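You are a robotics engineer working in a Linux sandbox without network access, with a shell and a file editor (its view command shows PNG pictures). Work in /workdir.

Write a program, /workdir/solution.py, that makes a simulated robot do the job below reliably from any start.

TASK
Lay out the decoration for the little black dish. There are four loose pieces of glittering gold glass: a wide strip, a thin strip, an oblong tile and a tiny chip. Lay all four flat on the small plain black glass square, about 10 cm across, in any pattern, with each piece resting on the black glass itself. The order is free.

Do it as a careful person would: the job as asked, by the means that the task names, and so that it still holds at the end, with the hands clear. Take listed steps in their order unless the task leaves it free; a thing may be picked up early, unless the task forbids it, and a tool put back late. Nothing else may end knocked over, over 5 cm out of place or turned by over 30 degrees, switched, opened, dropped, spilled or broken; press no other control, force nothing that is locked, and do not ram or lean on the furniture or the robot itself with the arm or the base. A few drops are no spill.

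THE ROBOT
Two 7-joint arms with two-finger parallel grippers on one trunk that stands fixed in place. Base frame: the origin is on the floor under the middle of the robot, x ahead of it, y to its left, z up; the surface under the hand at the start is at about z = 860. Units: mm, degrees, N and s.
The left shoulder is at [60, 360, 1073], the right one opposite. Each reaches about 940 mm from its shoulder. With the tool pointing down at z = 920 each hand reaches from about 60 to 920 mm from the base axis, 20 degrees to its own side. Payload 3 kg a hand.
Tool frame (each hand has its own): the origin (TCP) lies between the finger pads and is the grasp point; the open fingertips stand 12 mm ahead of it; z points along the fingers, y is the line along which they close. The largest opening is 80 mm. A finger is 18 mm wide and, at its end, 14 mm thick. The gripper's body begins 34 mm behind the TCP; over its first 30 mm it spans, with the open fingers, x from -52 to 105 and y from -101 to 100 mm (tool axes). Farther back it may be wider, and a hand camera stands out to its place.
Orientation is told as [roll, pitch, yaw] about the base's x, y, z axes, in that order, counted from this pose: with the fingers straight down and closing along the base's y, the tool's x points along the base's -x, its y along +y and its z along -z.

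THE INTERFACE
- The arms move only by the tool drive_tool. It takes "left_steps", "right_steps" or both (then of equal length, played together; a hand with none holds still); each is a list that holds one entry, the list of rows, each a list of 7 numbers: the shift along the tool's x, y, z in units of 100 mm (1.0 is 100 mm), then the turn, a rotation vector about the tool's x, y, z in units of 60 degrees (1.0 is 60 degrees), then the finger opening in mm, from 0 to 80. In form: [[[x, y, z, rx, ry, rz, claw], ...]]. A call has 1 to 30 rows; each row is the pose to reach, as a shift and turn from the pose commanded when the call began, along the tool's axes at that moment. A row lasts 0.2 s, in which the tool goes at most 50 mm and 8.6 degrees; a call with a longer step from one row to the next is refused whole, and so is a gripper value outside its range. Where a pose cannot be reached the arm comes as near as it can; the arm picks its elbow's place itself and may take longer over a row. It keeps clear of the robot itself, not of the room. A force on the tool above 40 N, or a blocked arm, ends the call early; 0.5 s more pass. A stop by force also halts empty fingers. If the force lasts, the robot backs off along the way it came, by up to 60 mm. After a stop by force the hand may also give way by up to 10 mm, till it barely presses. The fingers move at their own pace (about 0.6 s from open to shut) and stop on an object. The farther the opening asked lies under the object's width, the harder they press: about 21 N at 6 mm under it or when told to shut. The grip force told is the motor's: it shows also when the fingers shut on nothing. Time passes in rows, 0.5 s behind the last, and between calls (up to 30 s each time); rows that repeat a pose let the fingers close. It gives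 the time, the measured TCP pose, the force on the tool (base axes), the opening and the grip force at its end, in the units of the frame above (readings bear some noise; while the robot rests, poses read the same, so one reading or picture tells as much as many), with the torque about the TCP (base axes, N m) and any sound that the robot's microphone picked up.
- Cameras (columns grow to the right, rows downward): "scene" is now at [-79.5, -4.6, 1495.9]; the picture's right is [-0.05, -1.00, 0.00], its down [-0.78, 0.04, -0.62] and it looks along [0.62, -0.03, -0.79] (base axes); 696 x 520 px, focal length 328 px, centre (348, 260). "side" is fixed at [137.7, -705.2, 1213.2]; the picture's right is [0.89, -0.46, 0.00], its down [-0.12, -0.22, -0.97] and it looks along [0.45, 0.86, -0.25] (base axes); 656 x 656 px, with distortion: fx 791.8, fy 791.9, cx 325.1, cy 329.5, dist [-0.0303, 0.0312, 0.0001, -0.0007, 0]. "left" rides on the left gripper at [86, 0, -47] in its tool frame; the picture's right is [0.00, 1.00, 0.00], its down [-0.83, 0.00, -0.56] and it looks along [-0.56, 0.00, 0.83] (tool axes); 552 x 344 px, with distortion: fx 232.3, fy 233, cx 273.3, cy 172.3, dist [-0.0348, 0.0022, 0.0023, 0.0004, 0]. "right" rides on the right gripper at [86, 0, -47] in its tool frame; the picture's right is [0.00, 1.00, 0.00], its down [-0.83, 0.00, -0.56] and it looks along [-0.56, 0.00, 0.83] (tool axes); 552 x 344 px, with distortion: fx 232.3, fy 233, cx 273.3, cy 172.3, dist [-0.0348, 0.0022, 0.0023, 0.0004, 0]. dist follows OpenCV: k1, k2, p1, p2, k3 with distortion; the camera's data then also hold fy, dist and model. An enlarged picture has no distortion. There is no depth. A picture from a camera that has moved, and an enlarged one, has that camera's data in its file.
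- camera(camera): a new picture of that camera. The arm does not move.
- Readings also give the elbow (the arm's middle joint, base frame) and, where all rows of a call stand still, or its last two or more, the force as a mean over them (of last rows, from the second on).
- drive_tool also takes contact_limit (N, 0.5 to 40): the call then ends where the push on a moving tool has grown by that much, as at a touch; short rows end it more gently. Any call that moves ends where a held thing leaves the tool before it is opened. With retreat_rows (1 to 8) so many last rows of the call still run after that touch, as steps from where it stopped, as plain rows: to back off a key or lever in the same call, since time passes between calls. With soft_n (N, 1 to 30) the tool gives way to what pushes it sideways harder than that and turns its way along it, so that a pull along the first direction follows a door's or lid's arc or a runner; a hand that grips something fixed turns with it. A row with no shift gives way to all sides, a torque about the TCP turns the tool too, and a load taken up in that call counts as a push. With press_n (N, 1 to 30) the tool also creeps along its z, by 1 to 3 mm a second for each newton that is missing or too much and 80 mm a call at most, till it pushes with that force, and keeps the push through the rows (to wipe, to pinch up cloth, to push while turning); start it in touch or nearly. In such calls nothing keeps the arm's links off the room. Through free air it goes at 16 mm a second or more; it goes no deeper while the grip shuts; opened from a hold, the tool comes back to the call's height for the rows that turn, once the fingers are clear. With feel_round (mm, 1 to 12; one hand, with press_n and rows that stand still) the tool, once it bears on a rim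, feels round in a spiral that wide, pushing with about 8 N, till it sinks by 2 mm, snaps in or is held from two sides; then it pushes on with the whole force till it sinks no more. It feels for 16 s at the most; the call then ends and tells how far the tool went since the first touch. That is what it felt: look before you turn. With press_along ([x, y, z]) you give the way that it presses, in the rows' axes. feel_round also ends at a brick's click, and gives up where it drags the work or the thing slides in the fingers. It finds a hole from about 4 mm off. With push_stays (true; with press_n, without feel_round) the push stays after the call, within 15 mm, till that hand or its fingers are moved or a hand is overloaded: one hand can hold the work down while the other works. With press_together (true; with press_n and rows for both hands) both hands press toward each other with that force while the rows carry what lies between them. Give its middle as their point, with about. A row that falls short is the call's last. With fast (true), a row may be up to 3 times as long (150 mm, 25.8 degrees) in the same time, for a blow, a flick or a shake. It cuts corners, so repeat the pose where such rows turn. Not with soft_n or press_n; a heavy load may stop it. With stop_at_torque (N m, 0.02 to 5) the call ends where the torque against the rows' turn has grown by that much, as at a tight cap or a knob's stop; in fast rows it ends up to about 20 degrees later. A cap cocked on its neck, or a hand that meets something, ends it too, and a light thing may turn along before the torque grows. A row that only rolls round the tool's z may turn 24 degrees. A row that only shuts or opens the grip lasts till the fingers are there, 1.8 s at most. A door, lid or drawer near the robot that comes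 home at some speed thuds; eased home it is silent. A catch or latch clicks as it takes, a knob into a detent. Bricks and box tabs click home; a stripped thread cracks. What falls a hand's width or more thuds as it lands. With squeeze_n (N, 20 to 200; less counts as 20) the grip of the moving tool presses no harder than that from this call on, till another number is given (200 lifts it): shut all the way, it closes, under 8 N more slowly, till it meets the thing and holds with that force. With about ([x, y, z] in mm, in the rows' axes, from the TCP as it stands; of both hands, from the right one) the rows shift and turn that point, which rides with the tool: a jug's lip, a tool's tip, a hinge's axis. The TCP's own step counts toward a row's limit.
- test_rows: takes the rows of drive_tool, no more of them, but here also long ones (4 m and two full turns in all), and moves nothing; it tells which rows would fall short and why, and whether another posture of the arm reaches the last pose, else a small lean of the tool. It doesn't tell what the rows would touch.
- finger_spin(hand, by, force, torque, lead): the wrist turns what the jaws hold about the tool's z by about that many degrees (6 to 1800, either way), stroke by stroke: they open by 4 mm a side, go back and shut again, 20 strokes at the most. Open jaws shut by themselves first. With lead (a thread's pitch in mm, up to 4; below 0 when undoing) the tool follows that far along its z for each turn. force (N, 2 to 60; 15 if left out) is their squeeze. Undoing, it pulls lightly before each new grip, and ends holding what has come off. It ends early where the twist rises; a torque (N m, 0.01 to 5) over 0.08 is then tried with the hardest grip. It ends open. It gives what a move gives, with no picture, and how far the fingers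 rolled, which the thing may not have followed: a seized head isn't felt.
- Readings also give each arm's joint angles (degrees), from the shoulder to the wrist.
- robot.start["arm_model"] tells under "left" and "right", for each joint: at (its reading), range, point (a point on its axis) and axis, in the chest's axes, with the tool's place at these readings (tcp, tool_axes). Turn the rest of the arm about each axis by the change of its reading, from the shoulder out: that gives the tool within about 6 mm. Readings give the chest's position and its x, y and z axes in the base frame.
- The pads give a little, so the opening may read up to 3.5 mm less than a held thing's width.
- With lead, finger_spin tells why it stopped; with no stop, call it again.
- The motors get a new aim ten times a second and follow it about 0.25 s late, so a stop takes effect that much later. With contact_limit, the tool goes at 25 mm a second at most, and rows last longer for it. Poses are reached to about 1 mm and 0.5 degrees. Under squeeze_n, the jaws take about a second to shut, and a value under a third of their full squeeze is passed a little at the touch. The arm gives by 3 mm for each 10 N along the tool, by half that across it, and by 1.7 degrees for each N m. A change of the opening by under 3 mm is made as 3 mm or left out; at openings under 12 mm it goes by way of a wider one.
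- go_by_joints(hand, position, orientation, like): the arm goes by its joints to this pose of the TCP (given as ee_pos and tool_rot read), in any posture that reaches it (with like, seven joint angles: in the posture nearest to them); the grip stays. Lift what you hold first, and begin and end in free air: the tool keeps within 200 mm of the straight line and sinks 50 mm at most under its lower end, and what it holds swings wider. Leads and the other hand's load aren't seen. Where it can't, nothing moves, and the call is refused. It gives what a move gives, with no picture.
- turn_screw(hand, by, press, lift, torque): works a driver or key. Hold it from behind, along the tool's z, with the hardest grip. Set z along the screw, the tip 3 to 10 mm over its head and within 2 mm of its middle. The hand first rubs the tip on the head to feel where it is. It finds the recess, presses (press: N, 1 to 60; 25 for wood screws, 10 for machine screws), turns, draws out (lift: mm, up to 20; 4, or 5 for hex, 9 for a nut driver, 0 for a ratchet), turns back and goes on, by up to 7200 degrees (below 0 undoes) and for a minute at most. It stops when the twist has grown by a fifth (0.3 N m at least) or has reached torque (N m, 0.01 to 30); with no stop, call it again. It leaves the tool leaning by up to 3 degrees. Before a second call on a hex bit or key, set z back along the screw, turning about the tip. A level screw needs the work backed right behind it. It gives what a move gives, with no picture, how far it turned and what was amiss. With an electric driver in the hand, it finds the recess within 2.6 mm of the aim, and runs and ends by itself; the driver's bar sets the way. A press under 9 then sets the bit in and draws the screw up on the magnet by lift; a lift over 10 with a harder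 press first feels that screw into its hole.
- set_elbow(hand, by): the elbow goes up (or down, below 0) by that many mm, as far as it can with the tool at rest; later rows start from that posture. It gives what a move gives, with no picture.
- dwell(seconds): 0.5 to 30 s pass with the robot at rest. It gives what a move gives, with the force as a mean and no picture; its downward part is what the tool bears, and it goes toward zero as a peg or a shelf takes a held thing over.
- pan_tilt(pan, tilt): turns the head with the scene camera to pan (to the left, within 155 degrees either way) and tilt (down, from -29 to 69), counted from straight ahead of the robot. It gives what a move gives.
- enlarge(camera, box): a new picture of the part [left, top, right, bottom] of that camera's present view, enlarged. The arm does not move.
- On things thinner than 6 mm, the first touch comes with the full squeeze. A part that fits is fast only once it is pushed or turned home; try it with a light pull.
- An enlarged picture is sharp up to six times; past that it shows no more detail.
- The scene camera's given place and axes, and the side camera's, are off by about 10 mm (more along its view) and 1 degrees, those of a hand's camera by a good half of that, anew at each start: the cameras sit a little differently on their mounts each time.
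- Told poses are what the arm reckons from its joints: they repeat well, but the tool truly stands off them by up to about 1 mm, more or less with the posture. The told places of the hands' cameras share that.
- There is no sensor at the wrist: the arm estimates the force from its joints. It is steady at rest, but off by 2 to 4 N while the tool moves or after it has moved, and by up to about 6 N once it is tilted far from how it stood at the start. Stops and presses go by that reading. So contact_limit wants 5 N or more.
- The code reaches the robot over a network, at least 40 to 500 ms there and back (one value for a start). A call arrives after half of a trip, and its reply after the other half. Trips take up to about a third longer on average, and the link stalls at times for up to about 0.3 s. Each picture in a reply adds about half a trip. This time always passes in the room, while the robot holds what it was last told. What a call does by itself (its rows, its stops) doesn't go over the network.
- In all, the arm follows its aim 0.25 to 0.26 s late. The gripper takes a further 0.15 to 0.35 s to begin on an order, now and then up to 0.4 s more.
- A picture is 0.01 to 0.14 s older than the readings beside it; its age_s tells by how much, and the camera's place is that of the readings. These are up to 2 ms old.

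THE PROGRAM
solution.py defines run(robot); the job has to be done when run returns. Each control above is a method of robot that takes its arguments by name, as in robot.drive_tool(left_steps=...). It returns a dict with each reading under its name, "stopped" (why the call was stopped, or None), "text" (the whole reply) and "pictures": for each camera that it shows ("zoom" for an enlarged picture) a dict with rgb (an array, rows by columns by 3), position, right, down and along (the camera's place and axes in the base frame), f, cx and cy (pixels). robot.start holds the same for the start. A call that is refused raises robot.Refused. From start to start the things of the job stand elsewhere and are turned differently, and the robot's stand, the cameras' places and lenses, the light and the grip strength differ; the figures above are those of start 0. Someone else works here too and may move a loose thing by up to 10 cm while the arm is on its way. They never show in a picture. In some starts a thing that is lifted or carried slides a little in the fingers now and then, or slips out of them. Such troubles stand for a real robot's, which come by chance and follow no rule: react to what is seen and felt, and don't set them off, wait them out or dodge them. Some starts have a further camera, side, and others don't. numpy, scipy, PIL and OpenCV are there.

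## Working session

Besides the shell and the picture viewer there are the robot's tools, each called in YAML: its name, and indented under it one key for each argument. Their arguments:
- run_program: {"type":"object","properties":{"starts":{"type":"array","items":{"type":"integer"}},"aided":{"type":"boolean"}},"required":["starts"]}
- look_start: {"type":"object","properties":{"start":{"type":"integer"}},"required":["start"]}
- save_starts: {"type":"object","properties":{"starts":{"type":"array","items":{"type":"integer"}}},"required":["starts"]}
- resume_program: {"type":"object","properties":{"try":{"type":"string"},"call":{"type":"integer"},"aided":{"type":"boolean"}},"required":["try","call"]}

Start 0 reads:
time: 0.0
left_ee_pos: [527.5, 264.3, 1081.8]
left_tool_rot: [0.0, 0.0, 0.0]
left_force: [0.0, 0.0, 0.0]
left_ft_torque: [0.0, 0.0, 0.0]
left_opening: 79.9
left_finger_force: 0.1
left_joint angles: [6.1, -12.5, 5.2, 130.9, 1.3, 61.6, 10.5]
left_elbow: [70.9, 350.9, 1399.0]
right_ee_pos: [640.9, -212.6, 1065.2]
right_tool_rot: [0.0, 0.0, 0.0]
right_force: [0.0, 0.0, 0.0]
right_ft_torque: [0.0, 0.0, 0.0]
right_opening: 79.9
right_finger_force: 0.0
right_joint angles: [9.3, 9.1, 5.2, 107.7, -0.9, 63.2, 14.9]
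right_elbow: [188.0, -330.9, 1372.1]
chest position: [0.0, 0.0, 1073.0]
chest axes: [[1.0, -0.0002, 0.0], [0.0002, 1.0, 0.0], [0.0, 0.0, 1.0]]
head pan, tilt: [-3.1, 51.8]
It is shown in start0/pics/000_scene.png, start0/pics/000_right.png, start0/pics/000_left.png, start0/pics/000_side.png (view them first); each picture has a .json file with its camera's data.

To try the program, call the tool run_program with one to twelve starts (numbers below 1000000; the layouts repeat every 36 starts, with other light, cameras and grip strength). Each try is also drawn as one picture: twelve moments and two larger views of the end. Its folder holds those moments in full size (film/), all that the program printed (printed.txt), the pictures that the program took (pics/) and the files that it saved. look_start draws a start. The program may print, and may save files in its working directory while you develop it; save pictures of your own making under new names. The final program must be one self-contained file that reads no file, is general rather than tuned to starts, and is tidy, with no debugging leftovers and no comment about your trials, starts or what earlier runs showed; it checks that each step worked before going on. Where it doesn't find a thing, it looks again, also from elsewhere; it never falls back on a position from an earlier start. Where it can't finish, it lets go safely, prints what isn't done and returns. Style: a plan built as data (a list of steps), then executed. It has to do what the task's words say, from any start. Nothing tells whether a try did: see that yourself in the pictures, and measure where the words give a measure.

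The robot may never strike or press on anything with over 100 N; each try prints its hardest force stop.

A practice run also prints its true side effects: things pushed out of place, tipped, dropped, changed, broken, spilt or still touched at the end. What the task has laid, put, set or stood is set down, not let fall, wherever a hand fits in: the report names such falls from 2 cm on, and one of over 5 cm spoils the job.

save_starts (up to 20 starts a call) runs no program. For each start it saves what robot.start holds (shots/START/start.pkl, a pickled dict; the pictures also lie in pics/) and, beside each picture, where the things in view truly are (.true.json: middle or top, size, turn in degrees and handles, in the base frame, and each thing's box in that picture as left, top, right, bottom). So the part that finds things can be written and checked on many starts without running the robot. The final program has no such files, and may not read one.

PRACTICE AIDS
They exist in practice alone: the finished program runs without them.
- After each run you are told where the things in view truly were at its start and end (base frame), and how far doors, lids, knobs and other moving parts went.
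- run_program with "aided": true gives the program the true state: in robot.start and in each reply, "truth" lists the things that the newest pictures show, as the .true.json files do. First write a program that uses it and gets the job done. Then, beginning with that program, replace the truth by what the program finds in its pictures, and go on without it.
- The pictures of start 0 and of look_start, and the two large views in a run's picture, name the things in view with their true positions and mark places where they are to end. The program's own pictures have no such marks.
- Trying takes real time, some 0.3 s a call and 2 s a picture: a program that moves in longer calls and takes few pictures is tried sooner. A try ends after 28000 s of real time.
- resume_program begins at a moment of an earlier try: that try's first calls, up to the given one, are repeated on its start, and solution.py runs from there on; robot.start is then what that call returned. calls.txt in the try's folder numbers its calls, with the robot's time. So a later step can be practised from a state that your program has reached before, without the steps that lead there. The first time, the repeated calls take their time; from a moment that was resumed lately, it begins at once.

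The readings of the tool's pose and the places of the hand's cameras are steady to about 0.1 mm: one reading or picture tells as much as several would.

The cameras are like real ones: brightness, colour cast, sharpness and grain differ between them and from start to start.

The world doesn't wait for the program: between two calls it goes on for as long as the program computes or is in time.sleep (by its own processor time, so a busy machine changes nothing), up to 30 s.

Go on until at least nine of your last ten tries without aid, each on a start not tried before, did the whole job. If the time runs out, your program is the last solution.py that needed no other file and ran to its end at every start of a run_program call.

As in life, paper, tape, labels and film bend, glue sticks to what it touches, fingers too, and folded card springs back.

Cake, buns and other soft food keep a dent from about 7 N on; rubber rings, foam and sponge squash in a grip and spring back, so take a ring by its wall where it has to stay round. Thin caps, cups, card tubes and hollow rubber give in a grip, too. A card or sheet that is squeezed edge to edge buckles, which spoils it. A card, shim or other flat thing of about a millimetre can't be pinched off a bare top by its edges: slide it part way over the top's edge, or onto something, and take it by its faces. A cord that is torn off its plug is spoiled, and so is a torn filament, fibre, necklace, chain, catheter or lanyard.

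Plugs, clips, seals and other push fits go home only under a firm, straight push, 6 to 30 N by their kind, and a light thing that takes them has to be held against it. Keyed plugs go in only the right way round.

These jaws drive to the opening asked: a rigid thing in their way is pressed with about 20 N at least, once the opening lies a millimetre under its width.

```bash
cd /workdir; ls -laR . | head -50; for f in start0/pics/*.json; do echo $f; cat $f; echo; done; nproc; python3 -V; pip list 2>/dev/null | head -50
```

```text
.:
total 16
drwxr-xr-x  4 agent agent 4096 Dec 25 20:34 .
drwxr-xr-x 22 root  root  4096 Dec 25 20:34 ..
drwxr-xr-x  2 agent agent 4096 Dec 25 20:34 pics
drwxr-xr-x  3 agent agent 4096 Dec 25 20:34 start0

./pics:
total 8
drwxr-xr-x 2 agent agent 4096 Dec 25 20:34 .
drwxr-xr-x 4 agent agent 4096 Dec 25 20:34 ..

./start0:
total 12
drwxr-xr-x 3 agent agent 4096 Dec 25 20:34 .
drwxr-xr-x 4 agent agent 4096 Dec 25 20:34 ..
drwxr-xr-x 2 agent agent 4096 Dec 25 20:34 pics

./start0/pics:
total 1592
drwxr-xr-x 2 agent agent   4096 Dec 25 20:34 .
drwxr-xr-x 3 agent agent   4096 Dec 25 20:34 ..
-rw-r--r-- 1 agent agent    272 Jan  1  1970 000_left.json
-rw-r--r-- 1 agent agent 263555 Jan  1  1970 000_left.png
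-rw-r--r-- 1 agent agent    273 Jan  1  1970 000_right.json
-rw-r--r-- 1 agent agent 251913 Jan  1  1970 000_right.png
-rw-r--r-- 1 agent agent    196 Jan  1  1970 000_scene.json
-rw-r--r-- 1 agent agent 482669 Jan  1  1970 000_scene.png
-rw-r--r-- 1 agent agent    276 Jan  1  1970 000_side.json
-rw-r--r-- 1 agent agent 598318 Jan  1  1970 000_side.png
start0/pics/000_left.json
{"position": [442.1, 264.3, 1129.5], "right": [-0.0006, 1.0, -0.0008], "down": [0.8275, 0.001, 0.5615], "along": [0.5615, -0.0002, -0.8275], "f": 232.3, "cx": 273.3, "cy": 172.3, "fy": 233.0, "dist": [-0.0348, 0.0022, 0.0023, 0.0004, 0], "model": "radial", "age_s": 0.037}
start0/pics/000_right.json
{"position": [555.0, -211.8, 1113.2], "right": [-0.0004, 1.0, -0.0012], "down": [0.8275, 0.001, 0.5614], "along": [0.5614, -0.0008, -0.8275], "f": 232.3, "cx": 273.3, "cy": 172.3, "fy": 233.0, "dist": [-0.0348, 0.0022, 0.0023, 0.0004, 0], "model": "radial", "age_s": 0.053}
start0/pics/000_scene.json
{"position": [-79.5, -4.6, 1495.9], "right": [-0.0537, -0.9986, 0.0], "down": [-0.7846, 0.0422, -0.6185], "along": [0.6176, -0.0332, -0.7858], "f": 327.9, "cx": 348.0, "cy": 260.0, "age_s": 0.043}
start0/pics/000_side.json
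{"position": [137.7, -705.2, 1213.2], "right": [0.8861, -0.4635, 0.0], "down": [-0.1166, -0.2229, -0.9678], "along": [0.4486, 0.8576, -0.2516], "f": 791.8, "cx": 325.1, "cy": 329.5, "fy": 791.9, "dist": [-0.0303, 0.0312, 0.0001, -0.0007, 0], "model": "radial", "age_s": 0.026}
2
Python 3.13.15
```

View /workdir/start0/pics/000_scene.png

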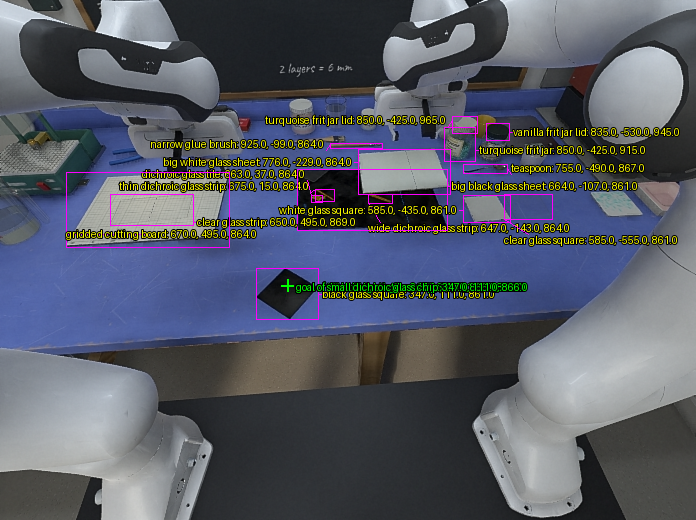

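View /workdir/start0/pics/000_right.png

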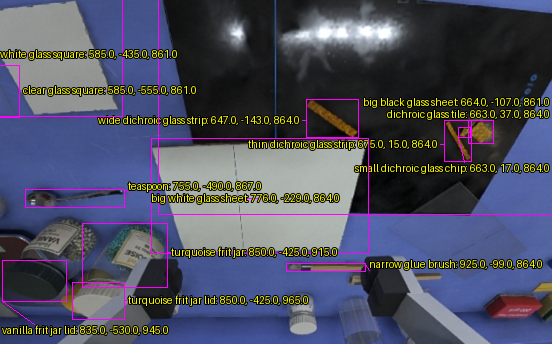

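View /workdir/start0/pics/000_left.png

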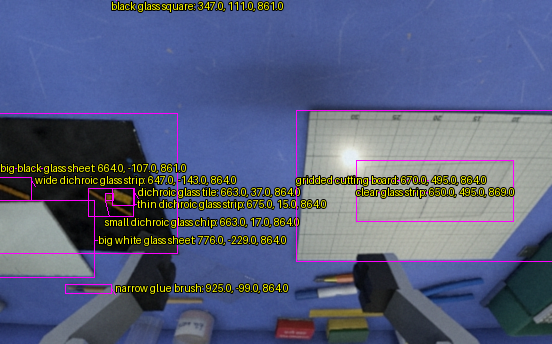

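View /workdir/start0/pics/000_side.png

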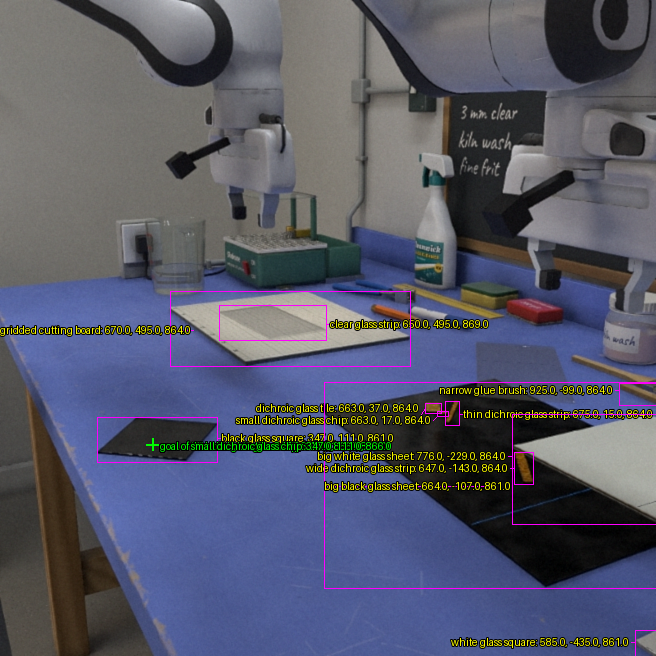

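save_starts:
  starts: [0,1,2,3,4,5,6,7,8,9,10,11,12,13,14,15,16,17,18,19]

```text
shots/0: start.pkl, pics/000_scene.true.json, pics/000_right.true.json, pics/000_left.true.json, pics/000_side.true.json
shots/1: start.pkl, pics/000_scene.true.json, pics/000_right.true.json, pics/000_left.true.json, pics/000_side.true.json
shots/2: start.pkl, pics/000_scene.true.json, pics/000_right.true.json, pics/000_left.true.json, pics/000_side.true.json
shots/3: start.pkl, pics/000_scene.true.json, pics/000_right.true.json, pics/000_left.true.json, pics/000_side.true.json
shots/4: start.pkl, pics/000_scene.true.json, pics/000_right.true.json, pics/000_left.true.json, pics/000_side.true.json
shots/5: start.pkl, pics/000_scene.true.json, pics/000_right.true.json, pics/000_left.true.json, pics/000_side.true.json
shots/6: start.pkl, pics/000_scene.true.json, pics/000_right.true.json, pics/000_left.true.json, pics/000_side.true.json
shots/7: start.pkl, pics/000_scene.true.json, pics/000_right.true.json, pics/000_left.true.json, pics/000_side.true.json
shots/8: start.pkl, pics/000_scene.true.json, pics/000_right.true.json, pics/000_left.true.json, pics/000_side.true.json
shots/9: start.pkl, pics/000_scene.true.json, pics/000_right.true.json, pics/000_left.true.json, pics/000_side.true.json
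shots/10: start.pkl, pics/000_scene.true.json, pics/000_right.true.json, pics/000_left.true.json, pics/000_side.true.json
shots/11: start.pkl, pics/000_scene.true.json, pics/000_right.true.json, pics/000_left.true.json, pics/000_side.true.json
shots/12: start.pkl, pics/000_scene.true.json, pics/000_right.true.json, pics/000_left.true.json, pics/000_side.true.json
shots/13: start.pkl, pics/000_scene.true.json, pics/000_right.true.json, pics/000_left.true.json, pics/000_side.true.json
shots/14: start.pkl, pics/000_scene.true.json, pics/000_right.true.json, pics/000_left.true.json, pics/000_side.true.json
shots/15: start.pkl, pics/000_scene.true.json, pics/000_right.true.json, pics/000_left.true.json, pics/000_side.true.json
shots/16: start.pkl, pics/000_scene.true.json, pics/000_right.true.json, pics/000_left.true.json, pics/000_side.true.json
shots/17: start.pkl, pics/000_scene.true.json, pics/000_right.true.json, pics/000_left.true.json, pics/000_side.true.json
shots/18: start.pkl, pics/000_scene.true.json, pics/000_right.true.json, pics/000_left.true.json, pics/000_side.true.json
shots/19: start.pkl, pics/000_scene.true.json, pics/000_right.true.json, pics/000_left.true.json, pics/000_side.true.json
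```

```bash
cd /workdir; ls shots shots/0 shots/0/pics; cat shots/0/pics/*scene.true.json; python3 -c "
import numpy, scipy, cv2, PIL; print(numpy.__version__, scipy.__version__, cv2.__version__, PIL.__version__)"; python3 -c "import matplotlib"
```

```text
shots:
0
1
10
11
12
13
14
15
16
17
18
19
2
3
4
5
6
7
8
9

shots/0:
pics
start.pkl

shots/0/pics:
000_left.json
000_left.png
000_left.true.json
000_right.json
000_right.png
000_right.true.json
000_scene.json
000_scene.png
000_scene.true.json
000_side.json
000_side.png
000_side.true.json
{"time_s": 0.0, "things": [{"name": "wide dichroic glass strip", "centre": [647.0, -143.0, 864.0], "size": [70.0, 10.0, 3.0], "yaw": 57.0, "tilt": 0, "foot_top_z": [863.0, 866.0], "box": [368, 194, 392, 203]}, {"name": "black glass square", "centre": [347.0, 111.0, 861.0], "size": [100.0, 100.0, 3.0], "yaw": 51.0, "tilt": 0, "foot_top_z": [860.0, 863.0], "box": [256, 268, 318, 319]}, {"name": "thin dichroic glass strip", "centre": [675.0, 15.0, 864.0], "size": [71.0, 5.0, 3.0], "yaw": 45.0, "tilt": 0, "foot_top_z": [863.0, 866.0], "box": [315, 189, 334, 201]}, {"name": "dichroic glass tile", "centre": [663.0, 37.0, 864.0], "size": [28.0, 18.0, 3.0], "yaw": -123.0, "tilt": 0, "foot_top_z": [863.0, 866.0], "box": [311, 195, 322, 202]}, {"name": "small dichroic glass chip", "centre": [663.0, 17.0, 864.0], "size": [10.0, 8.0, 3.0], "yaw": 166.0, "tilt": 0, "foot_top_z": [863.0, 866.0]}, {"name": "big black glass sheet", "centre": [664.0, -107.0, 861.0], "size": [401.0, 277.0, 3.0], "yaw": -90.0, "tilt": 0, "foot_top_z": [860.0, 863.0], "box": [297, 169, 447, 230]}, {"name": "big white glass sheet", "centre": [776.0, -229.0, 864.0], "size": [263.0, 208.0, 3.0], "yaw": -90.0, "tilt": 0, "foot_top_z": [863.0, 866.0], "box": [358, 149, 450, 194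]}, {"name": "white glass square", "centre": [585.0, -435.0, 861.0], "size": [100.0, 100.0, 3.0], "yaw": -88.0, "tilt": 0, "foot_top_z": [860.0, 863.0], "box": [463, 195, 510, 222]}, {"name": "turquoise frit jar lid", "centre": [850.0, -425.0, 965.0], "size": [72.0, 72.0, 16.0], "yaw": -152.0, "tilt": 0, "foot_top_z": [957.0, 973.0], "box": [452, 116, 477, 133]}, {"name": "clear glass strip", "centre": [650.0, 495.0, 869.0], "size": [201.0, 100.0, 3.0], "yaw": -87.0, "tilt": 0, "foot_top_z": [868.0, 871.0], "box": [110, 194, 193, 225]}, {"name": "turquoise frit jar", "centre": [850.0, -425.0, 915.0], "size": [80.0, 80.0, 110.0], "yaw": -152.0, "tilt": 0, "foot_top_z": [860.0, 970.0], "box": [444, 127, 475, 161]}, {"name": "gridded cutting board", "centre": [670.0, 495.0, 864.0], "size": [370.0, 280.0, 8.0], "yaw": -90.0, "tilt": 0, "foot_top_z": [860.0, 868.0], "box": [66, 172, 229, 247]}, {"name": "narrow glue brush", "centre": [925.0, -99.0, 864.0], "size": [178.0, 14.0, 8.0], "yaw": -92.0, "tilt": 0, "foot_top_z": [860.0, 868.0], "box": [330, 143, 382, 148]}, {"name": "teaspoon", "centre": [755.0, -490.0, 867.0], "size": [140.0, 29.0, 14.0], "yaw": -87.0, "tilt": 0, "foot_top_z": [860.0, 874.0], "handles": [[754.0, -471.0, 867.0]], "box": [463, 164, 507, 173]}, {"name": "vanilla frit jar lid", "centre": [835.0, -530.0, 945.0], "size": [67.0, 66.0, 16.0], "yaw": -85.0, "tilt": 0, "foot_top_z": [937.0, 953.0], "box": [486, 123, 509, 140]}, {"name": "clear glass square", "centre": [585.0, -555.0, 861.0], "size": [100.0, 100.0, 3.0], "yaw": -93.0, "tilt": 0, "foot_top_z": [860.0, 863.0], "box": [504, 194, 552, 219]}]}2.3.5 1.16.1 4.12.0 12.3.0Traceback (most recent call last):
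  File "<string>", line 1, in <module>
    import matplotlib
ModuleNotFoundError: No module named 'matplotlib'
```

save_starts:
  starts: [20,21,22,23,24,25,26,27,28,29,30,31,32,33,34,35]

```text
shots/20: start.pkl, pics/000_scene.true.json, pics/000_right.true.json, pics/000_left.true.json, pics/000_side.true.json
shots/21: start.pkl, pics/000_scene.true.json, pics/000_right.true.json, pics/000_left.true.json, pics/000_side.true.json
shots/22: start.pkl, pics/000_scene.true.json, pics/000_right.true.json, pics/000_left.true.json, pics/000_side.true.json
shots/23: start.pkl, pics/000_scene.true.json, pics/000_right.true.json, pics/000_left.true.json, pics/000_side.true.json
shots/24: start.pkl, pics/000_scene.true.json, pics/000_right.true.json, pics/000_left.true.json, pics/000_side.true.json
shots/25: start.pkl, pics/000_scene.true.json, pics/000_right.true.json, pics/000_left.true.json, pics/000_side.true.json
shots/26: start.pkl, pics/000_scene.true.json, pics/000_right.true.json, pics/000_left.true.json, pics/000_side.true.json
shots/27: start.pkl, pics/000_scene.true.json, pics/000_right.true.json, pics/000_left.true.json, pics/000_side.true.json
shots/28: start.pkl, pics/000_scene.true.json, pics/000_right.true.json, pics/000_left.true.json, pics/000_side.true.json
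shots/29: start.pkl, pics/000_scene.true.json, pics/000_right.true.json, pics/000_left.true.json, pics/000_side.true.json
shots/30: start.pkl, pics/000_scene.true.json, pics/000_right.true.json, pics/000_left.true.json, pics/000_side.true.json
shots/31: start.pkl, pics/000_scene.true.json, pics/000_right.true.json, pics/000_left.true.json, pics/000_side.true.json
shots/32: start.pkl, pics/000_scene.true.json, pics/000_right.true.json, pics/000_left.true.json, pics/000_side.true.json
shots/33: start.pkl, pics/000_scene.true.json, pics/000_right.true.json, pics/000_left.true.json, pics/000_side.true.json
shots/34: start.pkl, pics/000_scene.true.json, pics/000_right.true.json, pics/000_left.true.json, pics/000_side.true.json
shots/35: start.pkl, pics/000_scene.true.json, pics/000_right.true.json, pics/000_left.true.json, pics/000_side.true.json
```

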